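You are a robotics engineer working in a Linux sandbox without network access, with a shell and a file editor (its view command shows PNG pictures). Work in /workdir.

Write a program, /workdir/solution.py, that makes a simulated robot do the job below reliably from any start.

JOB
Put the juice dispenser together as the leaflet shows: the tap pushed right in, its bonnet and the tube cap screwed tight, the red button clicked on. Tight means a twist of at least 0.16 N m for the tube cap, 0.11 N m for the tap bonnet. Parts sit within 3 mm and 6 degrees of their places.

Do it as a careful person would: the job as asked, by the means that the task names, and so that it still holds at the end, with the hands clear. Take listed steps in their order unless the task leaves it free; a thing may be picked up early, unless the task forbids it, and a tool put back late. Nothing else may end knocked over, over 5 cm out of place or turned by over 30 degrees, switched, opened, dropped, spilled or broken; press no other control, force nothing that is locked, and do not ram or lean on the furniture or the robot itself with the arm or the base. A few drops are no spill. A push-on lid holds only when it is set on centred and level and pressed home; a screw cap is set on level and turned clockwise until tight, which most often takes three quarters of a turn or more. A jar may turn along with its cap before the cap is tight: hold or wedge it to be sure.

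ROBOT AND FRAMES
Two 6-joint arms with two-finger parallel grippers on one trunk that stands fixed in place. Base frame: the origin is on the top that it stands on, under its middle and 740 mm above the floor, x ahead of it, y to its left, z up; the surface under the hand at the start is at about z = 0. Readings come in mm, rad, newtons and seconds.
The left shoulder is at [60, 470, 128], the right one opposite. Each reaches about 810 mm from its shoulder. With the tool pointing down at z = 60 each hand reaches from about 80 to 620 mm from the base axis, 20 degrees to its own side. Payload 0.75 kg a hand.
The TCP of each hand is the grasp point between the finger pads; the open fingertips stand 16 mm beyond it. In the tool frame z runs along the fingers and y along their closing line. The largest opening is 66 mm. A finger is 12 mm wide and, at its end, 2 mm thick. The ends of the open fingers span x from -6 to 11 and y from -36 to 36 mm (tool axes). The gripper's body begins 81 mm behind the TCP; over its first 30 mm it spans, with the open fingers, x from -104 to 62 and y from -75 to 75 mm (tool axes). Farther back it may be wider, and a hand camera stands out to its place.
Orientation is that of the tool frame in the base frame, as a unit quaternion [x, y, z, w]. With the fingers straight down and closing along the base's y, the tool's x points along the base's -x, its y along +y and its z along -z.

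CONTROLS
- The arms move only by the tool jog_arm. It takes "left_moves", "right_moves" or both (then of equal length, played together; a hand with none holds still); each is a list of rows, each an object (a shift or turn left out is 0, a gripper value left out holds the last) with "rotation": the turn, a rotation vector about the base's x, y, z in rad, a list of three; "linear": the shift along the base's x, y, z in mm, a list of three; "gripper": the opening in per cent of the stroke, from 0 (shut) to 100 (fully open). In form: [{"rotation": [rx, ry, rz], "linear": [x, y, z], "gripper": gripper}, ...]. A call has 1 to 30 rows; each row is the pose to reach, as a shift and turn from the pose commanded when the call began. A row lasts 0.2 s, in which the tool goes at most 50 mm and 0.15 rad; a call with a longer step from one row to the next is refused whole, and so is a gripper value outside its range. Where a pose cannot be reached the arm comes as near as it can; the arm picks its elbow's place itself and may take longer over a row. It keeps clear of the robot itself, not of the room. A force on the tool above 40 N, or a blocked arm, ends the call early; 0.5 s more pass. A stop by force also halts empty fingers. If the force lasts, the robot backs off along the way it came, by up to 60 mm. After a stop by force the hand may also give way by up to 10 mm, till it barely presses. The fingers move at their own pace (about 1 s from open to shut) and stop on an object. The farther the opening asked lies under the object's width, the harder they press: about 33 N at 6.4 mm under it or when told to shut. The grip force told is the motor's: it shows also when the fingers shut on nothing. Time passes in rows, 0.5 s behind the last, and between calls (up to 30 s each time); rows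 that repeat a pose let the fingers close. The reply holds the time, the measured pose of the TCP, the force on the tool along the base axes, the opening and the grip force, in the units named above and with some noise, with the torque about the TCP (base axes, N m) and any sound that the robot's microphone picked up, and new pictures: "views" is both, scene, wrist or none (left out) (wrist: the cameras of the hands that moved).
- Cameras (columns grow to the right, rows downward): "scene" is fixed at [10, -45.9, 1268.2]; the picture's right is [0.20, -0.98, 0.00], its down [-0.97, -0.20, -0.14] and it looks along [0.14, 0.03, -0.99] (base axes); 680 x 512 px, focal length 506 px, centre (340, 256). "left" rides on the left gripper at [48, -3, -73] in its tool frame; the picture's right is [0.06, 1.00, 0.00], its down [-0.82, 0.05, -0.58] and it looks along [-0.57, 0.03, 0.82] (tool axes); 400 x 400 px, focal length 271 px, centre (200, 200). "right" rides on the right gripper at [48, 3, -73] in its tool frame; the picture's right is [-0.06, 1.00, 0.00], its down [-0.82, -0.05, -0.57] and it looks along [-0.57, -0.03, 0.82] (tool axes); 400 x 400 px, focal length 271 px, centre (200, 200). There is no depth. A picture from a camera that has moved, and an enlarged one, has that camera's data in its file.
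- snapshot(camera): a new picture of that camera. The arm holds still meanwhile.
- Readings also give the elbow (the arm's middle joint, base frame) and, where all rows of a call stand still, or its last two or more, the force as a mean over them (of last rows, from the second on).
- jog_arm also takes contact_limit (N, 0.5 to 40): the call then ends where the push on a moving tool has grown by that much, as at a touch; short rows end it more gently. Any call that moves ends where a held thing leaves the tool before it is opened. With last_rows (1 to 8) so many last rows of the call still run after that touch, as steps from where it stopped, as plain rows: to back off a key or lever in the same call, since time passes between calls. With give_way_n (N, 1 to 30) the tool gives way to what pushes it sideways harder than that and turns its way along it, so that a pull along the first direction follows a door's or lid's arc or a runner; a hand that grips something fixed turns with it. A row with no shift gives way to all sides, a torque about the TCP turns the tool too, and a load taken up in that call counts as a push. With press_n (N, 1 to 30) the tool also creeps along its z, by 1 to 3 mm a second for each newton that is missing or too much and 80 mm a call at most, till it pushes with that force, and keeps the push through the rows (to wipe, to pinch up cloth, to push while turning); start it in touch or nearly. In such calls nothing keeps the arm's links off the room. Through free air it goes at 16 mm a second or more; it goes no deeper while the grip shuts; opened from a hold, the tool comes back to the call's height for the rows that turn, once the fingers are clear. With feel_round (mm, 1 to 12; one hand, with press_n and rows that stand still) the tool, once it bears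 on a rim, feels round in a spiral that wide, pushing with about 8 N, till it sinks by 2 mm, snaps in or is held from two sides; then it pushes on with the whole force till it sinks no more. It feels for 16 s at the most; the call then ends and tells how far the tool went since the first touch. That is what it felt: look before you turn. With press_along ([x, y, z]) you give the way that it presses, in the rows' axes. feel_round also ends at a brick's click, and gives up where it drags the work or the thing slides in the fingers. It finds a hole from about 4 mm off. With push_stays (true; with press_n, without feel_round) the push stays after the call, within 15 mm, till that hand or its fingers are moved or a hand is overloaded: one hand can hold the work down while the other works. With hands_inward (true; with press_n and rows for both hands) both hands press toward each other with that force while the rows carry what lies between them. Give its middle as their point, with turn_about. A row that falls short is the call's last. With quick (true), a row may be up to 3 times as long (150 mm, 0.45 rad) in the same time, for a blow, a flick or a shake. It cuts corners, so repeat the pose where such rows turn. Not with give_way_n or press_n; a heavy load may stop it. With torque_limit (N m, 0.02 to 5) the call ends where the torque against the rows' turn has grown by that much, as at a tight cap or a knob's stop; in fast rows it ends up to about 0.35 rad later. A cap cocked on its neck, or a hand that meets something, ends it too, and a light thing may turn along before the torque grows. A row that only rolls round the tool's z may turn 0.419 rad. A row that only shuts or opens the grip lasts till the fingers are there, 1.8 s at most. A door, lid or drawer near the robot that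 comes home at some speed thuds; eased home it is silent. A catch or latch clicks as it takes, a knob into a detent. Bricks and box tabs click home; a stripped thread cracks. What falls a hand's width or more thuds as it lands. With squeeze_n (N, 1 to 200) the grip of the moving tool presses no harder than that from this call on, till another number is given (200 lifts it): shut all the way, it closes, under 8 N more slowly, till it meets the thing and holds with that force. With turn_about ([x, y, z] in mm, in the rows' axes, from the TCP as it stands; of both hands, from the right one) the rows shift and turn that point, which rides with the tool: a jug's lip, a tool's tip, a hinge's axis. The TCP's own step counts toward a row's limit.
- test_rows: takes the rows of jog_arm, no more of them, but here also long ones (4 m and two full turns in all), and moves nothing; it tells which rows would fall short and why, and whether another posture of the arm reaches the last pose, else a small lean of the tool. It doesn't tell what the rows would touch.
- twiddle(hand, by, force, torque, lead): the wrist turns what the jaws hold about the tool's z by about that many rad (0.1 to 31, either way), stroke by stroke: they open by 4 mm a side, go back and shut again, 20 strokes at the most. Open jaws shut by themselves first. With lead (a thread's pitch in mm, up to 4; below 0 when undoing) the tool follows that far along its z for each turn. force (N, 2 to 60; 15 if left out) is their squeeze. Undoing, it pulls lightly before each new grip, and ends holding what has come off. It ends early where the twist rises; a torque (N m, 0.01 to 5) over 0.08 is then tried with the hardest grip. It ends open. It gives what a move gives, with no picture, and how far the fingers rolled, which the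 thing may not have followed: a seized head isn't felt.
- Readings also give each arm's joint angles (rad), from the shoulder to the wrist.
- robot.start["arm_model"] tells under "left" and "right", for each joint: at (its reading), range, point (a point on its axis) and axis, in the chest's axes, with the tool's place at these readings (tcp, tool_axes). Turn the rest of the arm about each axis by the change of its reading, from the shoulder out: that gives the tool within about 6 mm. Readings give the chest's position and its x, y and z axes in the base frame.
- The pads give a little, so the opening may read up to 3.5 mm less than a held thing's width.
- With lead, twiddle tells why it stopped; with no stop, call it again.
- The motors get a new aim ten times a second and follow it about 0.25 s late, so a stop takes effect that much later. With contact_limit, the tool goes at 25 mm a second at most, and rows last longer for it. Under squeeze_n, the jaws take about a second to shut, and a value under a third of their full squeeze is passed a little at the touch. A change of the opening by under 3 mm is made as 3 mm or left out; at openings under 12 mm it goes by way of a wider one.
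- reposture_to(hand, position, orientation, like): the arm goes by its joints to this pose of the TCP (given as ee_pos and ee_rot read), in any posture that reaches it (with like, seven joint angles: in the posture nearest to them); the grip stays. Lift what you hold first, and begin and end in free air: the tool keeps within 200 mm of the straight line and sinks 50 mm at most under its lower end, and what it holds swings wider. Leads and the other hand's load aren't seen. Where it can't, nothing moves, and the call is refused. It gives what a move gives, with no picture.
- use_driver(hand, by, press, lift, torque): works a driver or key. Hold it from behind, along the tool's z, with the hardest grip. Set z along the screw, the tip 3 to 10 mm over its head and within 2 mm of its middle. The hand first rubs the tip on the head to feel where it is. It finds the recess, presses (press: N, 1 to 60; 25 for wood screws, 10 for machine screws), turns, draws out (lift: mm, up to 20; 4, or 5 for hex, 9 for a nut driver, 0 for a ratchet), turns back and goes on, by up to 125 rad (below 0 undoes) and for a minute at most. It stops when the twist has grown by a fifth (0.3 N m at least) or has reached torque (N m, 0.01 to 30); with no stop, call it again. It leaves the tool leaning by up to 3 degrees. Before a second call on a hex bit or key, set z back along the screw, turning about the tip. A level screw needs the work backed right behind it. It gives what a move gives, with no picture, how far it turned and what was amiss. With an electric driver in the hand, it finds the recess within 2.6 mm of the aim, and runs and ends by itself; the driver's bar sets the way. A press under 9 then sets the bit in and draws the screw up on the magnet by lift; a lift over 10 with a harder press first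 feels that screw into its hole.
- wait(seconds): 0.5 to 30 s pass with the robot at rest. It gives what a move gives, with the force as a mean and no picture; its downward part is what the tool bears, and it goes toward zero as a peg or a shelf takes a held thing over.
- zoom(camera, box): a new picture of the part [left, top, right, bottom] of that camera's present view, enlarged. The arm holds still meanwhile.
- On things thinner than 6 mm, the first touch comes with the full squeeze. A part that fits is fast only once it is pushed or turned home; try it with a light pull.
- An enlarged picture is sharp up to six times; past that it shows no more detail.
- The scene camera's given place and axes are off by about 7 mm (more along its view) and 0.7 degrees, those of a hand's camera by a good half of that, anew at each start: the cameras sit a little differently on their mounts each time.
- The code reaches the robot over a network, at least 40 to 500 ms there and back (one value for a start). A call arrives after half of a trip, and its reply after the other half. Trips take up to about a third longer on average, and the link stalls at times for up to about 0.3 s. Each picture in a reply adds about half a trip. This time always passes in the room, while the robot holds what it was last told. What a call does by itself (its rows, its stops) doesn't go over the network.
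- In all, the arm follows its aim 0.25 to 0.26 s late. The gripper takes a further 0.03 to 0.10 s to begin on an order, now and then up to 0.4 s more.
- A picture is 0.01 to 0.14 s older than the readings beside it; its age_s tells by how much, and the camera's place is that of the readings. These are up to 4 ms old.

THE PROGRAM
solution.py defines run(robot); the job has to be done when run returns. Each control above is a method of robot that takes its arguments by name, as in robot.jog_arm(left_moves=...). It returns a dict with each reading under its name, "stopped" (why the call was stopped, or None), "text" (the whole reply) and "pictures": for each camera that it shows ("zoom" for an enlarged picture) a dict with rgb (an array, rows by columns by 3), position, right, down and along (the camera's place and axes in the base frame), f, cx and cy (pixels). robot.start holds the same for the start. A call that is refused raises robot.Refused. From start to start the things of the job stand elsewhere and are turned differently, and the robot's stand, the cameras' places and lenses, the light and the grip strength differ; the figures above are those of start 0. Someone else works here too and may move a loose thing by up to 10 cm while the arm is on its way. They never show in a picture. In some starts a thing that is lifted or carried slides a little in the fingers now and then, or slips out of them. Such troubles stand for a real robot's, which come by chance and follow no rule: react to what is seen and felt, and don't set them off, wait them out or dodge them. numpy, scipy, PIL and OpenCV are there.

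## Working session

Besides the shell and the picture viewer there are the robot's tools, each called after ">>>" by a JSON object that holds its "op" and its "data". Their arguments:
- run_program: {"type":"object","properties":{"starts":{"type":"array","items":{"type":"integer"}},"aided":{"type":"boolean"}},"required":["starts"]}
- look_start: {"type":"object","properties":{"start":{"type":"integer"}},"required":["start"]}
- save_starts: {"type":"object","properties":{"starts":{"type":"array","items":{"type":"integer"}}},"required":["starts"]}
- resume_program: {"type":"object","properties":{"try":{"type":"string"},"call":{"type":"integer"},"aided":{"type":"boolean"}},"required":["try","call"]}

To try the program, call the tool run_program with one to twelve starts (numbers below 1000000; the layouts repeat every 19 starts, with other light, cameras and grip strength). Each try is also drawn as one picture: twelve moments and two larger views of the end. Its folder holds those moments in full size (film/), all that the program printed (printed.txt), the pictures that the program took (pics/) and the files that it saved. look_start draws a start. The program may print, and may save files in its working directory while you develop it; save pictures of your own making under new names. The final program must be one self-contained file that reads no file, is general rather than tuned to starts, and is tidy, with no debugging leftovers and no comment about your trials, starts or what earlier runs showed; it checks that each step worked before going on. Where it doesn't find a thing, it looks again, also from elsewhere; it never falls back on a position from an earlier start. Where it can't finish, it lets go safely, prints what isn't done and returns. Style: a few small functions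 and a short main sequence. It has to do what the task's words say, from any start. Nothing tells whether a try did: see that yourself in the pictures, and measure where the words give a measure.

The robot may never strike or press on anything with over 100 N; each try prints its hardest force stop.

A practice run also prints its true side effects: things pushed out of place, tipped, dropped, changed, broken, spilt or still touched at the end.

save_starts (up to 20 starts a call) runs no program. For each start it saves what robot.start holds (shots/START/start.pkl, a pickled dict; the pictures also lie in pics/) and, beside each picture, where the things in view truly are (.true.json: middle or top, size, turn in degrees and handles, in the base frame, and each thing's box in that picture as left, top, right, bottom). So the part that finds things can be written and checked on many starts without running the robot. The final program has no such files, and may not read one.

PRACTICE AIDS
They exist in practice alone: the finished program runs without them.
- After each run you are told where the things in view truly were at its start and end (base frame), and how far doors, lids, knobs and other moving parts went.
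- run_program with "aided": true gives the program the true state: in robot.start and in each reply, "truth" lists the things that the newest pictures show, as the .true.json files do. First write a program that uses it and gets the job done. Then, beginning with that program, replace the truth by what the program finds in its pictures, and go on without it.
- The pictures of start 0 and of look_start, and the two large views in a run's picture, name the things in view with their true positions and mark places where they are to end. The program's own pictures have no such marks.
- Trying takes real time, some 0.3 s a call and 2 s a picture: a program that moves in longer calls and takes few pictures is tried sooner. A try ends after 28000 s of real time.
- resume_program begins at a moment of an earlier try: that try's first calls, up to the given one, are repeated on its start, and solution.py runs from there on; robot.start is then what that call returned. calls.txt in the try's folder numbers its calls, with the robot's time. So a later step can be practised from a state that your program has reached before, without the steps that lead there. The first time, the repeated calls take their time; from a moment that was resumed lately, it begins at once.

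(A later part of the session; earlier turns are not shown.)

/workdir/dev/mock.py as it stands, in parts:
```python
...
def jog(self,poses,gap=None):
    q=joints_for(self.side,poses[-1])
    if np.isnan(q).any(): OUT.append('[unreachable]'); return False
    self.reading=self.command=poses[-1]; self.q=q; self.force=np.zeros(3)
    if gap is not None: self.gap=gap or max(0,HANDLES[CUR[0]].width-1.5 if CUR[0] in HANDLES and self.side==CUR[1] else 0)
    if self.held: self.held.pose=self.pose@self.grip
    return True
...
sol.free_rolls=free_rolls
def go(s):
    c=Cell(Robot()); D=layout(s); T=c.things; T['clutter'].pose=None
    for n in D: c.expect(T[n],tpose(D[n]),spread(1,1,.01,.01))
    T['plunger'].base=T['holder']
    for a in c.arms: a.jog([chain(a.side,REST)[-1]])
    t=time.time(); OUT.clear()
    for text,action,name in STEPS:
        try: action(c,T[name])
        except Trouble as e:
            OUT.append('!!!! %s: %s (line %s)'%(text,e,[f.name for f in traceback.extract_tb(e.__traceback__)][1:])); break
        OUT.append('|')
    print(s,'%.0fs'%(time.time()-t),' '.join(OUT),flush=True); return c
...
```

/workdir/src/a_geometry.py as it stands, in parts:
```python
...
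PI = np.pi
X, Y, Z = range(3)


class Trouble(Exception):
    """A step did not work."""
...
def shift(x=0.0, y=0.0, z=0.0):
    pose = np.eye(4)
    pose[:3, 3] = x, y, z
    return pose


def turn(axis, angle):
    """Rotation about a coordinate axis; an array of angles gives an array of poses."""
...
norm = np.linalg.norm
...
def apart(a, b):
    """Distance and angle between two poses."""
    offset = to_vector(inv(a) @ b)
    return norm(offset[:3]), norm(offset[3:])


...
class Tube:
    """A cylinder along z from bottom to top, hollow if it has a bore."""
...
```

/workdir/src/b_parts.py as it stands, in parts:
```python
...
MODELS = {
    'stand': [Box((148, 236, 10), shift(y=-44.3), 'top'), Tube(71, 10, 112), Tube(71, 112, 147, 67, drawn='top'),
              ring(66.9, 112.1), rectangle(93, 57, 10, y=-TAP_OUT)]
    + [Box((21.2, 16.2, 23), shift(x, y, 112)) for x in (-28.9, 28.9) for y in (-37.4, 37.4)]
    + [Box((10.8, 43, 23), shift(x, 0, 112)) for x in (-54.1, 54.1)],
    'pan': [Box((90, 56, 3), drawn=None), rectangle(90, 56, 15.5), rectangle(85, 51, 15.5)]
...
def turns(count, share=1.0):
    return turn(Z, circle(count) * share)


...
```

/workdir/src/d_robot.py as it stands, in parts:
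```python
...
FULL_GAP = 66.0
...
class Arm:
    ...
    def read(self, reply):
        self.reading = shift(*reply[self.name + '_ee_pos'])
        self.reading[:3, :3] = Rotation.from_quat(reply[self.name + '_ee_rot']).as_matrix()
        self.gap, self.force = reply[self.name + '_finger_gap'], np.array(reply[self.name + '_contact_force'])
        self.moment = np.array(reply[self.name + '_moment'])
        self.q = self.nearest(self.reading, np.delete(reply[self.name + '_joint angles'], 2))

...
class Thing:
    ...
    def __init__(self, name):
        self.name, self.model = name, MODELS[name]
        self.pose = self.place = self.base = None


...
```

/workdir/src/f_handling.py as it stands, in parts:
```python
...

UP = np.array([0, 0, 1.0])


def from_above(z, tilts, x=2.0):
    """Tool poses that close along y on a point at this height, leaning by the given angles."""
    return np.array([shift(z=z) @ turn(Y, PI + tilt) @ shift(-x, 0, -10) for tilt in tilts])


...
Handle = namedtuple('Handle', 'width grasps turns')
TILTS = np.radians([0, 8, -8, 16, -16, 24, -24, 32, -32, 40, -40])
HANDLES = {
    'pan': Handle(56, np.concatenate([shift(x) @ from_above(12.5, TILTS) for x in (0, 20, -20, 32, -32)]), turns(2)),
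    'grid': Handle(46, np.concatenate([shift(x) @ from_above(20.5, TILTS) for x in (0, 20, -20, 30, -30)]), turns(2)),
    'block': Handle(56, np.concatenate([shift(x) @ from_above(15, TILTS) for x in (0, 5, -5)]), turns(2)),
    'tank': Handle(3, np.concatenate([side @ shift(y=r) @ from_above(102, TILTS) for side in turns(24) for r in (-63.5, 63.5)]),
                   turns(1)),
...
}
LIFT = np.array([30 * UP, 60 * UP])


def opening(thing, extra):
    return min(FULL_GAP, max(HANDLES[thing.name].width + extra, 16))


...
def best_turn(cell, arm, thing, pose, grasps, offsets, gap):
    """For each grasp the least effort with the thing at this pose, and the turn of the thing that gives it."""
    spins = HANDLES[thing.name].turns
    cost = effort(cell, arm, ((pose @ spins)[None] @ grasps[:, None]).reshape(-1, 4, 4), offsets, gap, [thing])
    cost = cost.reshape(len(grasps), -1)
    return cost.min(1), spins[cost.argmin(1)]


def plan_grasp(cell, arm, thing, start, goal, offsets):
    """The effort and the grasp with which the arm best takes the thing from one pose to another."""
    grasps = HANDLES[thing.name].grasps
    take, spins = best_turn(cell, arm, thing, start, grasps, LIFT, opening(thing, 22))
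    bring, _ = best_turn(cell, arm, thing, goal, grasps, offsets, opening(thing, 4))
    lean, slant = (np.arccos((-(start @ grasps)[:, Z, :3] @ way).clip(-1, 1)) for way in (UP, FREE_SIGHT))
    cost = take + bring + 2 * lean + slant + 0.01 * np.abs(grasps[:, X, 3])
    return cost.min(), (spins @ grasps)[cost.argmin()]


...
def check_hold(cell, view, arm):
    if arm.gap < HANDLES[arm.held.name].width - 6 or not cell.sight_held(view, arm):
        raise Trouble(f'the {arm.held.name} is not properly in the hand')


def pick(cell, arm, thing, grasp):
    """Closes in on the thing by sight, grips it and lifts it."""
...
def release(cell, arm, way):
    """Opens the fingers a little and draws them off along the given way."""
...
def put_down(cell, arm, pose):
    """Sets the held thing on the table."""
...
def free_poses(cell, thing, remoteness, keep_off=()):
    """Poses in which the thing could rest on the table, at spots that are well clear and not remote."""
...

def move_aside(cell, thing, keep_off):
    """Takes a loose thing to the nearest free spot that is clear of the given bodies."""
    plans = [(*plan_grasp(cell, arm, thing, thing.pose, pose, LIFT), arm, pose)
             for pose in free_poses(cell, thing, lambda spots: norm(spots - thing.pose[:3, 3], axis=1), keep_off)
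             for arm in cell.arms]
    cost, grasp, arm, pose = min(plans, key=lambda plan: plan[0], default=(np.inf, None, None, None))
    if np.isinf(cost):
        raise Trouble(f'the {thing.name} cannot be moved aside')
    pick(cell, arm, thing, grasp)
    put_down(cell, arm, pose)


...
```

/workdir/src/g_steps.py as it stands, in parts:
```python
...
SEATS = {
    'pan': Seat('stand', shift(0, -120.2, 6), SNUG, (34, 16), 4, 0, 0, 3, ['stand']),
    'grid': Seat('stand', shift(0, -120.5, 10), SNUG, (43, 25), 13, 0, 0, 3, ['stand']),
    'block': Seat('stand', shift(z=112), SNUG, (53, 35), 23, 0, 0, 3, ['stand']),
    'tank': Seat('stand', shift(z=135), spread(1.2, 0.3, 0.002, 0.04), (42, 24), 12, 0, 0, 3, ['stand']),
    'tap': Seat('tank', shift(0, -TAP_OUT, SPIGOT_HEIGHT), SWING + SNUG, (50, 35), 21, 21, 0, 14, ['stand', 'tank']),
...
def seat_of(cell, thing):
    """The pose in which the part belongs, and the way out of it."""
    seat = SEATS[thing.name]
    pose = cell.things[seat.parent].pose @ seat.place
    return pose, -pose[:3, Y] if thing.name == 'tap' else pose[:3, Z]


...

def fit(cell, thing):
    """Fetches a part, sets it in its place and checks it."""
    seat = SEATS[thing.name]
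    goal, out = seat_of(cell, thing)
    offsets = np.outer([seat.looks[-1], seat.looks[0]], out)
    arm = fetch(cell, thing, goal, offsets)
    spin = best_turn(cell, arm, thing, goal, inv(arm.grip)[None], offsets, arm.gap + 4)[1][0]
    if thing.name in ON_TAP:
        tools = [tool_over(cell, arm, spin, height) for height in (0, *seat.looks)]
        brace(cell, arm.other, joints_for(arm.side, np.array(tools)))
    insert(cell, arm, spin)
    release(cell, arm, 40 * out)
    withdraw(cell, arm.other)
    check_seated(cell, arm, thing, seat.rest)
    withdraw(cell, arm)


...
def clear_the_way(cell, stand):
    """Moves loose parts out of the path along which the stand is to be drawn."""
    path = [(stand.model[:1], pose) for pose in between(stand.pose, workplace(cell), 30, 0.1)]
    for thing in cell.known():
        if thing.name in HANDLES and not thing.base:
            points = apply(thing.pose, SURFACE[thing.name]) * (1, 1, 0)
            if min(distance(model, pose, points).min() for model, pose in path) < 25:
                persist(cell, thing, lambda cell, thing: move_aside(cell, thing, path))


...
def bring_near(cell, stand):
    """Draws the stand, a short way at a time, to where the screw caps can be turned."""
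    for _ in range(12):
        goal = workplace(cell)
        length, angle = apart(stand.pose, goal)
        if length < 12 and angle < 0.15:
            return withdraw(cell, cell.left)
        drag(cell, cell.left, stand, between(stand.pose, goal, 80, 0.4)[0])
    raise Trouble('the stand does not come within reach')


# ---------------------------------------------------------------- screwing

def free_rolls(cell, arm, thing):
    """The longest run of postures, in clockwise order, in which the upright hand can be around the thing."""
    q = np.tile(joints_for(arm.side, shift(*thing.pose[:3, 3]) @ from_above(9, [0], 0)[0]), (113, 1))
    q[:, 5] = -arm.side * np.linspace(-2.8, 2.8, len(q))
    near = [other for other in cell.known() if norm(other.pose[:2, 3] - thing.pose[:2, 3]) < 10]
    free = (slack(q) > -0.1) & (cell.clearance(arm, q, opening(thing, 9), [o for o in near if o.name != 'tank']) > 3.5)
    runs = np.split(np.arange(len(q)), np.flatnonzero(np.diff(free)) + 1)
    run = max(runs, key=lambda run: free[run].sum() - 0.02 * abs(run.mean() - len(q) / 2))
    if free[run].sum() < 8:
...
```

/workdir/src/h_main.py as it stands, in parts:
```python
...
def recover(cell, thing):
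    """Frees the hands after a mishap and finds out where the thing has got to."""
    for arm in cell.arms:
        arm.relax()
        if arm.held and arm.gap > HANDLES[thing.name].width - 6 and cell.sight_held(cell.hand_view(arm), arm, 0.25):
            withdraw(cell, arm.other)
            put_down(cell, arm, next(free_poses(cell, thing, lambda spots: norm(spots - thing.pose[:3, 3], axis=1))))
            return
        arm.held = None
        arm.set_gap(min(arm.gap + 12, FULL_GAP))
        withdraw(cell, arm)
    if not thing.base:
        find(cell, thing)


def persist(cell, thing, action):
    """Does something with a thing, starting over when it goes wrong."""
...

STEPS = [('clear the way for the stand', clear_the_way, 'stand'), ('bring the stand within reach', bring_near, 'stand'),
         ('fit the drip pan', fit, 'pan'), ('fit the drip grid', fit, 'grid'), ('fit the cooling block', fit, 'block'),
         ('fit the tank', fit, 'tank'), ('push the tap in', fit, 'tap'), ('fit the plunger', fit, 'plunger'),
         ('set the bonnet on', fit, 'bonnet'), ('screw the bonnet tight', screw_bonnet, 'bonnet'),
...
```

```bash
cd /workdir; python3 - <<'E'
p='src/f_handling.py'; s=open(p).read()
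s=s.replace('''LIFT = np.array([30 * UP, 60 * UP])


def opening(thing, extra):
    return min(FULL_GAP, max(HANDLES[thing.name].width + extra, 16))
''','''# The tap's spout serves only to move it about on the table.
SPOUT = Handle(11.6, np.concatenate([shift(z=-25) @ turn(Y, side) @ half @ from_above(0, TILTS)
                                     for side in (PI / 2, -PI / 2) for half in turns(2)]), turns(1))
LIFT = np.array([30 * UP, 60 * UP])


def opening(thing, extra):
    return min(FULL_GAP, max(thing.handle.width + extra, 16))
''')
s=s.replace("spins = HANDLES[thing.name].turns","spins = thing.handle.turns").replace("grasps = HANDLES[thing.name].grasps","grasps = thing.handle.grasps").replace("HANDLES[arm.held.name].width","arm.held.handle.width")
a=s.index('def move_aside(')
s=s[:a]+'''def best_arm(cell, thing, start, goal, offsets):
    """The least effort with which either arm takes the thing from one pose to another, its grasp and the arm."""
    return min(((*plan_grasp(cell, arm, thing, start, goal, offsets), arm) for arm in cell.arms), key=lambda plan: plan[0])


def move(cell, thing, choices):
    """Takes a thing to the best of several places on the table, each given after the effort that it will cause later."""
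    for thing.handle in [HANDLES[thing.name]] + [SPOUT] * (thing.name == 'tap'):
        best = np.inf, None, None, None
        for later, pose in sorted(choices, key=lambda choice: choice[0]):
            if later + 1 < best[0]:
                cost, grasp, arm = best_arm(cell, thing, thing.pose, pose, LIFT)
                best = min(best, (cost + later, grasp, arm, pose), key=lambda plan: plan[0])
        cost, grasp, arm, pose = best
        if np.isfinite(cost):
            pick(cell, arm, thing, grasp)
            return put_down(cell, arm, pose)
    raise Trouble(f'no arm can move the {thing.name} as needed')


def move_aside(cell, thing, keep_off):
    """Takes a loose thing to a free spot nearby that is clear of the given bodies."""
    poses = free_poses(cell, thing, lambda spots: norm(spots - thing.pose[:3, 3], axis=1), keep_off)
    move(cell, thing, [(apart(pose, thing.pose)[0] / 150, pose) for pose in poses])


def fetch(cell, thing, goal, offsets):
    """Picks the thing up with the arm that brings it to the goal best, after laying it within that arm's reach."""
    for _ in range(3):
        thing.handle = HANDLES[thing.name]
        cost, grasp, arm = best_arm(cell, thing, thing.pose, goal, offsets)
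        if np.isfinite(cost):
            pick(cell, arm, thing, grasp)
            return arm
        poses = free_poses(cell, thing, lambda spots: np.hypot(spots[:, X] - 60, np.abs(spots[:, Y]) + 470))
        move(cell, thing, [(best_arm(cell, thing, pose, goal, offsets)[0], pose) for pose in poses])
    raise Trouble(f'no arm can bring the {thing.name} to its place')
'''
# the handles are part data
a=s.index('UP = np.array'); b=s.index('LIFT = np.array')
block=s[a:b]; s=s[:a]+s[b:]
open(p,'w').write(s)
p='src/b_parts.py'; t=open(p).read()
t+='\n\n'+block.replace('UP = np.array([0, 0, 1.0])\n\n\n','')
open(p,'w').write(t)
p='src/a_geometry.py'; t=open(p).read()
t=t.replace('X, Y, Z = range(3)\n','X, Y, Z = range(3)\nUP = np.array([0, 0, 1.0])\n'); open(p,'w').write(t)
p='src/d_robot.py'; t=open(p).read()
t=t.replace("self.name, self.model = name, MODELS[name]","self.name, self.model, self.handle = name, MODELS[name], HANDLES.get(name)"); open(p,'w').write(t)

p='src/g_steps.py'; s=open(p).read()
s=s.replace("HANDLES[thing.name].turns","thing.handle.turns").replace("HANDLES[thing.name].width","thing.handle.width").replace("thing.name in HANDLES and","thing.handle and")
s=s.replace("release(cell, arm, 40 * out)","release(cell, arm, 31 * out)")
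s=s.replace('''def fit(cell, thing):
    """Fetches a part, sets it in its place and checks it."""
    seat = SEATS[thing.name]
    goal, out = seat_of(cell, thing)
    offsets = np.outer([seat.looks[-1], seat.looks[0]], out)
''','''def approach(cell, thing):
    """The pose in which a part belongs, and the offsets from it that it comes by."""
    (goal, out), looks = seat_of(cell, thing), SEATS[thing.name].looks
    return goal, np.outer([looks[-1], looks[0]], out)


def fit(cell, thing):
    """Fetches a part, sets it in its place and checks it."""
    seat, out = SEATS[thing.name], seat_of(cell, thing)[1]
    goal, offsets = approach(cell, thing)
''')
s=s.replace('''    """Draws the stand, a short way at a time, to where the screw caps can be turned."""
''','''    """Draws the stand, a short way at a time, to where the screw caps can be turned."""
    clear_the_way(cell, stand)
''')
s=s.replace('''    raise Trouble('the stand does not come within reach')
''','''    raise Trouble('the stand does not come within reach')


def fit_in_stand(cell, thing):
    """Fits a part where the stand is, if an arm can; else draws the stand near and takes the tank out of the way."""
    stand, tank = cell.things['stand'], cell.things['tank']
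    if best_arm(cell, thing, thing.pose, *approach(cell, thing))[0] > 5:
        persist(cell, stand, bring_near)
        goal = seat_of(cell, thing)[0]
        if apart(tank.pose, goal)[0] < 230 and np.isinf(best_arm(cell, thing, thing.pose, *approach(cell, thing))[0]):
            persist(cell, tank, lambda cell, tank: move_aside(cell, tank, [([Tube(130, 0, 10)], goal)]))
    fit(cell, thing)
''')
open(p,'w').write(s)
p='src/h_main.py'; s=open(p).read()
s=s.replace('''STEPS = [('clear the way for the stand', clear_the_way, 'stand'), ('bring the stand within reach', bring_near, 'stand'),
         ('fit the drip pan', fit, 'pan'), ('fit the drip grid', fit, 'grid'), ('fit the cooling block', fit, 'block'),
''','''STEPS = [('fit the drip pan', fit_in_stand, 'pan'), ('fit the drip grid', fit_in_stand, 'grid'),
         ('fit the cooling block', fit_in_stand, 'block'), ('bring the stand within reach', bring_near, 'stand'),
''').replace("HANDLES[thing.name].width","thing.handle.width")
open(p,'w').write(s)
E
cd dev; python3 build.py; sed -i "s/HANDLES\[CUR\[0\]\].width-1.5/self.cell.things[CUR[0]].handle.width-1.5/; s/^def go(s):/sol.persist=lambda c,t,a: a(c,t)\ndef go(s):/" mock.py
(timeout 570 python3 mock.py 0 2 12 10 4 6 8 14 16 18 > /tmp/a.txt 2>&1 &  timeout 570 python3 mock.py 1 11 13 17 3 5 7 9 15 > /tmp/b.txt 2>&1; wait); cat /tmp/a.txt /tmp/b.txt | sed 's/ lean//g; s/ sl 0/ /g; s/ q6//g'
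```

```text
0 29s bonnet:l 0 ->(100,-80) d d tank:l 0 ->(480,260) pan:l 32 102 .43 | grid:l 32 107 .46 | block:l 0 -19 .63 | | tank:l 8 151 .31 | tap:r 0 122 .63 | plunger:r 32 134 .47 | bonnet:l 8 !!!! set the bonnet on: the left arm finds no free way (line ['fit', 'fetch', 'h', 'pick', 'travel'])
2 17s d d pan:l 32 !!!! fit the drip pan: the left arm finds no free way (line ['fit_in_stand', 'fit', 'insert', 'travel'])
12 41s block:l 0 ->(120,240) bonnet:l 0 ->(100,-80) cap:r 0 ->(180,-80) d d pan:l 0 ->(220,340) pan:l 32 104 .40 | grid:l 32 109 .43 | block:l 0 -17 .63 | | tank:l 8 139 .38 | tap:r 0 126 .64 | plunger:r 32 143 .45 | bonnet:l 8 !!!! set the bonnet on: the right arm cannot hold the tank down (line ['fit', 'brace'])
10 12s pan:l 32 140 .28 | grid:l 32 !!!! fit the drip grid: the left arm finds no free way (line ['fit_in_stand', 'fit', 'insert', 'travel'])
4 51s pan:l 32 123 .32 | grid:l 32 124 .38 | block:l 24 138 .45 | tap:r 0 ->(140,-120) d d d | tank:l 16 141 .43 | tap:l 32 74 .24 | plunger:r 16 -151 .31 | bonnet:r 16 -150 .32 | rolls 120..31 | button:r 16 -150 .32 | tube:r 40 154 .25 | cap:r 32 !!!! set the cap on: the right arm cannot go straight to its goal (line ['fit', 'insert', 'glide'])
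6 47s pan:l 32 142 .25 | grid:l 32 144 .32 | block:l 24 147 .38 | d d d | tank:l 8 -146 .35 | tap:r 0 ->(80,-100) tap:l 24 71 .34 | plunger:r 16 141 .46 | bonnet:r 16 -141 .47 | rolls 131..42 | button:r 16 140 .50 | tube:r 40 -160 .15 | cap:r 32 !!!! set the cap on: the right arm cannot go straight to its goal (line ['fit', 'insert', 'glide'])
8 35s pan:l 32 111 .43 | grid:l 32 116 .46 | block:l 32 127 .49 | d d d | tank:l 0 142 .29 | tap:r 0 ->(180,-100) tap:l 8 -70 .34 | plunger:r 16 -149 .34 | bonnet:l 8 3 .65 | rolls 117..28 | button:r 16 -149 .35 | tube:r 40 -9 .74 | cap:r 32 !!!! set the cap on: the right arm cannot go straight to its goal (line ['fit', 'insert', 'glide'])
14 51s pan:l 32 156 .20 | grid:l 32 155 .24 | block:l 16 -26 .65 | d d | tank:l 8 -23 .50 | tap:r 0 ->(100,-120) tap:l 8 -73 .33 | plunger:r 16 142 .38 | bonnet:r 16 -151 .30 | rolls 120..31 | button:r 16 -151 .30 | tube:r 40 152 .28 | cap:r 32 !!!! set the cap on: the right arm cannot go straight to its goal (line ['fit', 'insert', 'glide'])
16 44s pan:l 32 118 .24 | grid:l 32 121 .32 | block:l 16 -42 .82 | d d | tank:l 8 -20 .51 | tap:r 0 ->(80,-160) tap:l 32 !!!! push the tap in: the left arm finds no free way (line ['fit', 'insert', 'travel'])
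18 42s pan:r 32 93 .58 | grid:l 32 157 .21 | block:l 16 156 .21 | d d d d | tank:l 8 -17 .50 | tap:r 16 ->(140,-100) tap:l 24 -108 .39 | plunger:r 16 135 .45 | bonnet:r 16 -147 .38 | rolls 126..37 | button:r 16 145 .41 | tube:r 40 -153 .27 | cap:r 32 !!!! set the cap on: the right arm cannot go straight to its goal (line ['fit', 'insert', 'glide'])
1 12s pan:r 32 93 .50 | grid:r 32 -83 .57 | block:l 24 153 .27 | d d d | tank:l 16 142 .45 | !!!! push the tap in: no arm can move the tap as needed (line ['fit', 'fetch', 'move'])
11 40s pan:l 32 106 .40 | grid:l 32 113 .43 | block:l 24 130 .56 | d d | tank:l 8 -16 .50 | tap:r 16 ->(80,-160) tap:l 24 74 .30 | plunger:r 16 135 .45 | bonnet:r 16 -147 .38 | rolls 126..40 | button:r 16 145 .41 | tube:r 40 -153 .27 | cap:r 32 !!!! set the cap on: the right arm cannot go straight to its goal (line ['fit', 'insert', 'glide'])
13 68s pan:l 0 ->(160,220) bonnet:r 8 ->(100,-80) d d tank:l 8 ->(480,260) pan:l 8 ->(80,220) pan:l 32 104 .39 | grid:l 0 ->(200,240) grid:l 32 109 .42 | block:l 8 -17 .51 | | tank:l 8 -10 .53 | tap:r 8 119 .51 | plunger:r 32 143 .45 | bonnet:l 8 !!!! set the bonnet on: the right arm cannot hold the tank down (line ['fit', 'brace'])
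17 40s grid:r 0 ->(80,-120) tap:r 8 ->(340,-140) cap:r 0 ->(280,-80) d d d d d pan:l 32 -14 .28 | grid:r 32 -3 .22 | block:l 8 -32 .47 | | tank:l 8 137 .46 | tap:r 0 ->(100,-80) tap:l 0 -77 .27 | plunger:r 16 -148 .36 | bonnet:r 16 -147 .37 | rolls 114..25 | button:r 16 -147 .37 | tube:r 40 145 .40 | cap:r 32 -115 .37 !!!! set the cap on: the right arm cannot go straight to its goal (line ['fit', 'release', 'glide'])
3 27s pan:l 32 116 .53 | grid:l 32 119 .55 | block:l 24 151 .31 | d d | tank:l 0 -14 .35 | tap:r 0 121 .58 | plunger:r 32 138 .41 | bonnet:r 32 124 .51 | rolls -80..-160 | button:r 24 143 .36 | tube:r 40 0 .71 | cap:r 32 !!!! set the cap on: the right arm cannot go straight to its goal (line ['fit', 'insert', 'glide'])
5 44s pan:l 32 123 .34 | grid:l 32 126 .41 | block:l 24 137 .41 | d d d | tank:l 8 -25 .50 | tap:r 0 ->(100,-100) tap:l 8 108 .43 | plunger:r 16 -150 .33 | bonnet:r 16 -151 .31 | rolls 120..31 | button:r 16 -151 .31 | tube:r 40 154 .26 | cap:r 32 !!!! set the cap on: the right arm cannot go straight to its goal (line ['fit', 'insert', 'glide'])
7 21s pan:l 32 114 .56 | grid:l 32 117 .59 | block:l 0 -23 .35 | d d | tank:l 16 135 .51 | tap:r 0 124 .66 | plunger:r 32 146 .38 | bonnet:r 32 131 .50 | rolls -77..-160 | button:r 32 135 .47 | tube:l 40 102 .68 | cap:r 32 !!!! set the cap on: the right arm cannot go straight to its goal (line ['fit', 'insert', 'glide'])
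9 37s pan:l 32 143 .28 | grid:l 32 144 .35 | block:l 24 147 .38 | d d | tank:l 16 144 .43 | tap:l 32 72 .28 | plunger:r 16 141 .39 | bonnet:r 16 -142 .47 | rolls 123..34 | button:r 16 151 .31 | tube:r 40 151 .31 | cap:r 32 !!!! set the cap on: the right arm cannot go straight to its goal (line ['fit', 'insert', 'glide'])
15 34s pan:l 32 110 .25 | grid:l 32 119 .29 | block:l 0 -34 .45 | bonnet:r 0 ->(80,-160) d d | tank:l 8 -21 .51 | tap:l 8 -76 .30 | plunger:r 16 150 .32 | bonnet:r 16 -143 .45 | rolls 123..34 | button:r 16 -145 .42 | tube:r 40 150 .33 | cap:r 32 !!!! set the cap on: the right arm cannot go straight to its goal (line ['fit', 'insert', 'glide'])
```

```bash
cd /workdir; wc -l src/*.py dev/dbg.py dev/mock.py; cat src/a_geometry.py src/b_parts.py
```

```text
  258 src/a_geometry.py
  107 src/b_parts.py
  315 src/c_vision.py
  329 src/d_robot.py
  144 src/e_looking.py
  150 src/f_handling.py
  394 src/g_steps.py
   49 src/h_main.py
   91 dev/dbg.py
   63 dev/mock.py
 1900 total
"""Assemble the juice dispenser in the order of its leaflet.

Lengths are in mm and angles in rad. Poses are 4x4 matrices in the base frame.
Things are located by fitting edge models to pictures; the same fits calibrate
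the arms and the cameras while the job goes on.
"""
from collections import namedtuple

import cv2
import numpy as np
from scipy.sparse.csgraph import dijkstra
from scipy.spatial.transform import Rotation

PI = np.pi
X, Y, Z = range(3)
UP = np.array([0, 0, 1.0])


class Trouble(Exception):
    """A step did not work."""


# ---------------------------------------------------------------- poses

def shift(x=0.0, y=0.0, z=0.0):
    pose = np.eye(4)
    pose[:3, 3] = x, y, z
    return pose


def turn(axis, angle):
    """Rotation about a coordinate axis; an array of angles gives an array of poses."""
    i, j = (axis + 1) % 3, (axis + 2) % 3
    pose = np.tile(np.eye(4), np.shape(angle) + (1, 1))
    pose[..., i, i] = pose[..., j, j] = np.cos(angle)
    pose[..., j, i] = np.sin(angle)
    pose[..., i, j] = -np.sin(angle)
    return pose


inv = np.linalg.inv
norm = np.linalg.norm


def apply(pose, points):
    return points @ np.swapaxes(pose[..., :3, :3], -1, -2) + (pose[..., None, :3, 3] if pose.ndim > 2 else pose[:3, 3])


def to_vector(pose):
    """Shift and rotation vector of a pose."""
    return np.r_[pose[:3, 3], Rotation.from_matrix(pose[:3, :3]).as_rotvec()]


def to_pose(vector):
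    pose = shift(*vector[:3])
    pose[:3, :3] = Rotation.from_rotvec(vector[3:]).as_matrix()
    return pose


def nudged(pose, motion):
    """The pose shifted along the base's axes and turned about them at its own origin."""
    return shift(*pose[:3, 3]) @ to_pose(motion) @ shift(*-pose[:3, 3]) @ pose


def adjoint(pose):
    """Carries a small motion from the frame of the pose to its parent frame."""
    rotation = pose[:3, :3]
    return np.block([[rotation, np.cross(pose[:3, 3], rotation.T).T], [np.zeros((3, 3)), rotation]])


def apart(a, b):
    """Distance and angle between two poses."""
    offset = to_vector(inv(a) @ b)
    return norm(offset[:3]), norm(offset[3:])


def between(a, b, length, angle):
    """Poses on the straight way from a to b, ending with b, no farther apart than given."""
    motion = to_vector(inv(a) @ b)
    count = int(max(norm(motion[:3]) / length, norm(motion[3:]) / angle)) + 1
    return [a @ to_pose(motion * (k + 1) / count) for k in range(count)]


def heading(pose):
    return np.arctan2(pose[1, 0], pose[0, 0])


def circle(count):
    return np.arange(count) * 2 * PI / count


# ---------------------------------------------------------------- arm kinematics

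SHOULDER = {1: np.array([60, 470, 128.0]), -1: np.array([60, -470, 128.0])}
UPPER_ARM, FOREARM, HAND = (59.55, 0, 300), 300, 199.7
AXES = (Z, Y, Y, Z, Y, Z)
LOWEST = np.array([-2.9, -1.7, 0.45, -2.9, 0.2, -2.95])
HIGHEST = np.array([2.9, 1.17, 2.9, 2.9, 2.1, 2.95])


def chain(side, q):
    """Frames of the six joints and of the tool; side is 1 for the left arm, -1 for the right."""
    links = (0, 0, 0), UPPER_ARM, (0, 0, FOREARM), (0, 0, 0), (0, 0, 0), (0, 0, HAND)
    pose, frames = shift(*SHOULDER[side]), []
    for j, axis in enumerate(AXES):
        frames.append(pose @ turn(axis, q[..., j] * (-side if axis == Z else 1)))
        pose = frames[-1] @ shift(*links[j])
    return frames + [pose]


def joints_for(side, pose):
    """Inverse kinematics, not a number where the pose is out of reach."""
    wrist = pose[..., :3, 3] - HAND * pose[..., :3, 2] - SHOULDER[side]
    x, y, z = np.moveaxis(wrist, -1, 0)
    upper, bend = norm(UPPER_ARM), np.arctan2(UPPER_ARM[0], UPPER_ARM[2])
    with np.errstate(invalid='ignore'):
        elbow = np.arccos((x * x + y * y + z * z - upper ** 2 - FOREARM ** 2) / (2 * upper * FOREARM))
    waist = np.arctan2(y, x)
    lean = np.arctan2(np.hypot(x, y), z) - np.arctan2(FOREARM * np.sin(elbow), upper + FOREARM * np.cos(elbow))
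    rest = turn(Y, -lean - elbow) @ turn(Z, -waist) @ pose
    return np.stack([-side * waist, lean - bend, elbow + bend,
                     -side * np.arctan2(rest[..., 1, 2], rest[..., 0, 2]),
                     np.arccos(np.clip(rest[..., 2, 2], -1, 1)),
                     -side * np.arctan2(rest[..., 2, 1], -rest[..., 2, 0])], -1)


def slack(q):
    """How far the joints stay from their limits; negative where they cannot be used."""
    return np.nan_to_num(np.minimum(q - LOWEST, HIGHEST - q), nan=-1.0).min(-1)


# ---------------------------------------------------------------- shapes

class Box:
    """A solid block standing on its centre point; drawn tells which of its edges show."""

    def __init__(self, size, place=np.eye(4), drawn='all'):
        self.half = np.array(size, float) / 2
        self.place, self.drawn, self.solid, self.opaque = place @ shift(z=self.half[Z]), drawn, True, True

    def edges(self, eye, step):
        points, ways = [], []
        for axis in range(3):
            count = max(1, round(2 * self.half[axis] / step))
            for u, v in (-1, -1), (-1, 1), (1, -1), (1, 1):
                edge = np.zeros((count, 3))
                edge[:, axis] = ((np.arange(count) + 0.5) / count * 2 - 1) * 0.95
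                edge[:, (axis + 1) % 3], edge[:, (axis + 2) % 3] = u, v
                if self.drawn == 'all' or edge[0, Z] > -1:
                    points.append(edge * self.half)
                    ways.append(np.tile(np.eye(3)[axis], (count, 1)))
        return np.vstack(points), np.vstack(ways)

    def hides(self, eye, rays, grow):
        with np.errstate(all='ignore'):
            a, b = (-self.half - grow - eye) / rays, (self.half + grow - eye) / rays
        return np.maximum(np.minimum(a, b).max(1), 0) < np.minimum(np.maximum(a, b).min(1), 1)

    def distance(self, points):
        beyond = np.abs(points) - self.half
        return norm(np.maximum(beyond, 0), axis=-1) + np.minimum(beyond.max(-1), 0)


class Tube:
    """A cylinder along z from bottom to top, hollow if it has a bore."""

    def __init__(self, radius, bottom, top, bore=0, place=np.eye(4), drawn='all', opaque=True):
        self.radius, self.bottom, self.top, self.bore = radius, bottom, top, bore
        self.place, self.drawn, self.solid, self.opaque = place, drawn, True, opaque

    def edges(self, eye, step):
        points, ways = [], []
        for radius in filter(None, (self.radius, self.bore)):
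            a = circle(max(12, int(2 * PI * radius / step)))
            for z in {'all': (self.bottom, self.top), 'top': (self.top,), 'sides': ()}[self.drawn]:
                points.append(np.c_[radius * np.cos(a), radius * np.sin(a), 0 * a + z])
                ways.append(np.c_[-np.sin(a), np.cos(a), 0 * a])
        count = max(1, int((self.top - self.bottom) / step))
        z = self.bottom + (np.arange(count) + 0.5) / count * (self.top - self.bottom)
        for sign in -1, 1:
            a = np.arctan2(eye[Y], eye[X]) + sign * np.arccos(self.radius / max(norm(eye[:2]), self.radius))
            points.append(np.c_[0 * z + self.radius * np.cos(a), 0 * z + self.radius * np.sin(a), z])
            ways.append(np.tile([0, 0, 1.0], (count, 1)))
            if norm(eye[:2]) < self.radius + 2:
                points[-1], ways[-1] = points[-1][:0], ways[-1][:0]
        return np.vstack(points), np.vstack(ways)

    def hides(self, eye, rays, grow):
        def within(radius):
            a, b = (rays[:, :2] ** 2).sum(1) + 1e-12, rays[:, :2] @ eye[:2]
            root = np.sqrt(np.maximum(b * b - a * (eye[:2] @ eye[:2] - radius ** 2), 0))
            return (-b - root) / a, (-b + root) / a
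        with np.errstate(all='ignore'):
            u, v = (self.bottom - grow - eye[Z]) / rays[:, Z], (self.top + grow - eye[Z]) / rays[:, Z]
        enter, leave = within(self.radius + grow)
        enter = np.maximum(np.maximum(enter, np.minimum(u, v)), 0)
        leave = np.minimum(np.minimum(leave, np.maximum(u, v)), 1)
        first, last = within(max(self.bore - grow, 0))
        return (enter < leave) & ((enter < first) | (leave > last))

    def distance(self, points):
        r, z = norm(points[..., :2], axis=-1), points[..., Z]
        sideways = np.maximum(r - self.radius, self.bore - r) if self.bore else r - self.radius
        along = np.maximum(z - self.top, self.bottom - z)
        return np.hypot(np.maximum(sideways, 0), np.maximum(along, 0)) + np.minimum(np.maximum(sideways, along), 0)


class Line:
    """Visible edges through the given corners, without a body; dark says that their left side is the darker."""

    def __init__(self, corners, dark=False):
        self.corners, self.dark = np.array(corners, float), dark
        self.place, self.drawn, self.solid, self.opaque = np.eye(4), 'all', False, False

    def edges(self, eye, step):
        points, ways = [], []
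        for a, b in zip(self.corners, self.corners[1:]):
            count = max(1, round(norm(b - a) / step))
            points.append(a + (np.arange(count)[:, None] + 0.5) / count * (b - a))
            ways.append(np.tile((b - a) / norm(b - a), (count, 1)))
        return np.vstack(points), np.vstack(ways)


def rectangle(width, depth, z, x=0.0, y=0.0, dark=False):
    return Line([(x + u * width / 2, y + v * depth / 2, z) for u, v in ((-1, -1), (1, -1), (1, 1), (-1, 1), (-1, -1))], dark)


def ring(radius, z, dark=False):
    return Line([(radius * np.cos(a), radius * np.sin(a), z) for a in np.linspace(0, 2 * PI, 13 + int(2 * radius))], dark)


def hidden(model, eye, points, grow=-0.15):
    """Which points the model hides from the eye, all in the model's frame."""
    result = np.zeros(len(points), bool)
    for shape in model:
        if shape.opaque:
            into = inv(shape.place)
            origin = apply(into, eye)
            result |= shape.hides(origin, apply(into, points) - origin, grow)
    return result


def outline(model, eye, step):
    """Points on the edges that the eye sees, the directions of these edges, and which have a dark side."""
    points, ways, dark = [], [], []
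    for shape in model:
        if shape.drawn:
            p, w = shape.edges(apply(inv(shape.place), eye), step)
            points.append(apply(shape.place, p))
            ways.append(w @ shape.place[:3, :3].T)
            dark += [getattr(shape, 'dark', False)] * len(p)
    points, ways = np.vstack(points), np.vstack(ways)
    seen = ~hidden(model, eye, points)
    return points[seen], ways[seen], np.array(dark)[seen]


def distance(model, pose, points):
    return np.min([s.distance(apply(inv(pose @ s.place), points)) for s in model if s.solid], axis=0)


# ---------------------------------------------------------------- the parts
# A part's origin is the middle of its foot. The stand's lies under its column and
# the tap's where its two axes cross. The front of stand, tank and tap is their -y.

ALONG_Y = turn(X, -PI / 2)
LEANING = shift(y=-96.5) @ turn(X, -PI / 6)
HEXAGON = [np.array([np.cos(a), 0, np.sin(a)]) for a in np.arange(7) * PI / 3 + PI / 6]
SPIGOT_HEIGHT, TAP_OUT = 22.0, 121.5
MODELS = {
    'stand': [Box((148, 236, 10), shift(y=-44.3), 'top'), Tube(71, 10, 112), Tube(71, 112, 147, 67, drawn='top'),
              ring(66.9, 112.1), rectangle(93, 57, 10, y=-TAP_OUT)]
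    + [Box((21.2, 16.2, 23), shift(x, y, 112)) for x in (-28.9, 28.9) for y in (-37.4, 37.4)]
    + [Box((10.8, 43, 23), shift(x, 0, 112)) for x in (-54.1, 54.1)],
    'pan': [Box((90, 56, 3), drawn=None), rectangle(90, 56, 15.5), rectangle(85, 51, 15.5)]
    + [Box((90, 2.5, 15), shift(y=y), None) for y in (-26.7, 26.7)]
    + [Box((2.5, 56, 15), shift(x=x), None) for x in (-43.7, 43.7)],
    'grid': [Box((80, 46, 21), drawn='top')] + [rectangle(4.2, 35, 21, x, dark=True) for x in range(-32, 33, 8)],
    'block': [Box((95, 56, 21), drawn='top')],
    'tank': [Tube(65, 0, 120, 62, drawn='top', opaque=False), Tube(65, 0, 3, opaque=False),
             Tube(25.3, 3, 21, 21.1, drawn='top', opaque=False),
             Tube(12.9, -87.3, -63, place=shift(z=SPIGOT_HEIGHT) @ ALONG_Y),
             Line([9.9 * c + (0, -87.4, SPIGOT_HEIGHT) for c in HEXAGON], dark=True)],
    'tap': [Tube(12, -16, 22.5), ring(8.3, 23), Tube(5.8, -32, -16), Tube(9.5, 8, 29, place=ALONG_Y), Tube(12.3, 29, 34, place=ALONG_Y),
            Tube(8, 34, 55, place=ALONG_Y, drawn=None), Line([9.3 * c + (0, 54.5, 0) for c in HEXAGON])]
    + [Line([9.3 * c + (0, y, 0) for y in (35, 54)]) for c in HEXAGON[:6]],
    'plunger': [Tube(6.1, 0, 24), Tube(3.5, 24, 49.4), ring(2.8, 50.2)],
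    'bonnet': [Tube(16.2, 0, 15.3), ring(4.3, 16)],
    'button': [Tube(11, 0, 13), Tube(8, 13, 16, drawn='top')],
    'tube': [Tube(20, 0, 120, 18.3)],
    'cap': [Tube(24.15, 0, 15.8)],
    'lid': [Tube(67, 7.8, 10), Tube(45, 0, 18, drawn=None), Tube(20, 18, 28, drawn=None, opaque=False), Tube(12.7, 32.5, 46.2)],
    'holder': [Box((110, 80, 22), drawn='top'), Tube(6.6, 21, 22.05, place=shift(-30, -21), drawn='top'),
               Box((20, 8, 7), shift(-28, 27, 22), None)],
    'leaflet': [Box((420, 4, 306), LEANING @ shift(y=2), None), Box((420, 130, 100), shift(y=31), None),
                Line(apply(LEANING, np.array([(-210, 0, 200), (-210, 0, 0), (210, 0, 0), (210, 0, 200)])))],
    'pole': [Tube(50, 0, 60), Tube(25, 0, 1300)],
    'clutter': [Box((1600, 1600, 130))],
}
CLARITY = {'tank': 0.45}


def surface_points(model):
    """Points that outline the solid shapes of a model."""
    return np.vstack([apply(s.place, s.edges(np.array([1e3, 0, 0]), 12)[0]) for s in model if s.solid and s.drawn]
                     or [model[1].edges(None, 12)[0]])


SURFACE = {name: surface_points(model) for name, model in MODELS.items()}
EXTENT = {name: norm(points[:, :2], axis=1).max() for name, points in SURFACE.items()}


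def dots(width, depth, z, y=0.0, count=4):
    u, v = np.meshgrid(np.linspace(-0.5, 0.5, count), np.linspace(-0.5, 0.5, count))
    return np.c_[width * u.ravel(), depth * v.ravel() + y, np.full(u.size, z)]


def turns(count, share=1.0):
    return turn(Z, circle(count) * share)


# What is looked for on the table, large things first: in which poses it is tried, and where it shows which colour.
LOOKS = {
    'stand': (turns(90), {'dark': dots(125, 60, 10, -TAP_OUT), 'pale': dots(70, 40, 112)}),
    'leaflet': (turn(Z, np.radians(np.arange(-120, -59))), {'pale': apply(LEANING @ turn(X, PI / 2), dots(400, 80, 0, 50, 6))}),
    'lid': (turns(1), {'dark': dots(12, 12, 46), 'grey': dots(80, 80, 15, count=2)}),
    'block': (turns(24, 0.5), {'blue': dots(82, 44, 21)}),
    'holder': (turns(60), {'wood': dots(96, 66, 22), 'dark': dots(3, 3, 22, -21, 2) + (-30, 0, 0)}),
    'tank': (turns(48), {'dark': dots(12, 10, 30, -77)}),
    'grid': (turns(24, 0.5), {'dark': dots(70, 36, 21)}),
    'pan': (turns(24, 0.5), {'grey': dots(66, 32, 3)}),
    'cap': (turns(1), {'blue': dots(26, 26, 16)}),
    'tube': (turns(1), {'dark': dots(20, 20, 120)}),
    'tap': (np.concatenate([turns(36) @ shift(z=12.2) @ turn(Y, roll) for roll in (PI / 2, -PI / 2)]),
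            {'dark': np.array([(0, 0, -12), (0, 0, 4), (0, 0, 18), (0, 18, 0), (0, 0, -26)]), 'grey': np.array([(0, 43, 0), (0, 50, 0)])}),
    'button': (turns(1), {'red': dots(10, 10, 16)}),
    'bonnet': (turns(1), {'pale': dots(15, 15, 15, count=2)}),
}


def from_above(z, tilts, x=2.0):
    """Tool poses that close along y on a point at this height, leaning by the given angles."""
    return np.array([shift(z=z) @ turn(Y, PI + tilt) @ shift(-x, 0, -10) for tilt in tilts])


# A part's width in the fingers, the tool poses that grasp it, and the turns that leave it the same.
Handle = namedtuple('Handle', 'width grasps turns')
TILTS = np.radians([0, 8, -8, 16, -16, 24, -24, 32, -32, 40, -40])
HANDLES = {
    'pan': Handle(56, np.concatenate([shift(x) @ from_above(12.5, TILTS) for x in (0, 20, -20, 32, -32)]), turns(2)),
    'grid': Handle(46, np.concatenate([shift(x) @ from_above(20.5, TILTS) for x in (0, 20, -20, 30, -30)]), turns(2)),
    'block': Handle(56, np.concatenate([shift(x) @ from_above(15, TILTS) for x in (0, 5, -5)]), turns(2)),
    'tank': Handle(3, np.concatenate([side @ shift(y=r) @ from_above(102, TILTS) for side in turns(24) for r in (-63.5, 63.5)]),
                   turns(1)),
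    'tap': Handle(55, np.array([shift(z=-4.5) @ turn(Z, tilt) @ turn(Y, side) @ turn(Z, roll) @ shift(-2.5, 0, -9)
                                for tilt in TILTS for side in (PI / 2, -PI / 2) for roll in (PI / 2, -PI / 2)]), turns(1)),
    'plunger': Handle(7, from_above(43, TILTS), turns(36)),
    'bonnet': Handle(32.6, from_above(9, TILTS, 0), turns(36)),
    'button': Handle(22, from_above(9, TILTS), turns(36)),
    'tube': Handle(40, from_above(104, TILTS), turns(36)),
    'cap': Handle(48.6, from_above(9, TILTS, 0), turns(36)),
    'lid': Handle(25.4, from_above(39.5, TILTS), turns(36)),
}
# The tap's spout serves only to move it about on the table.
SPOUT = Handle(11.6, np.concatenate([shift(z=-25) @ turn(Y, side) @ half @ from_above(0, TILTS)
                                     for side in (PI / 2, -PI / 2) for half in turns(2)]), turns(1))
```

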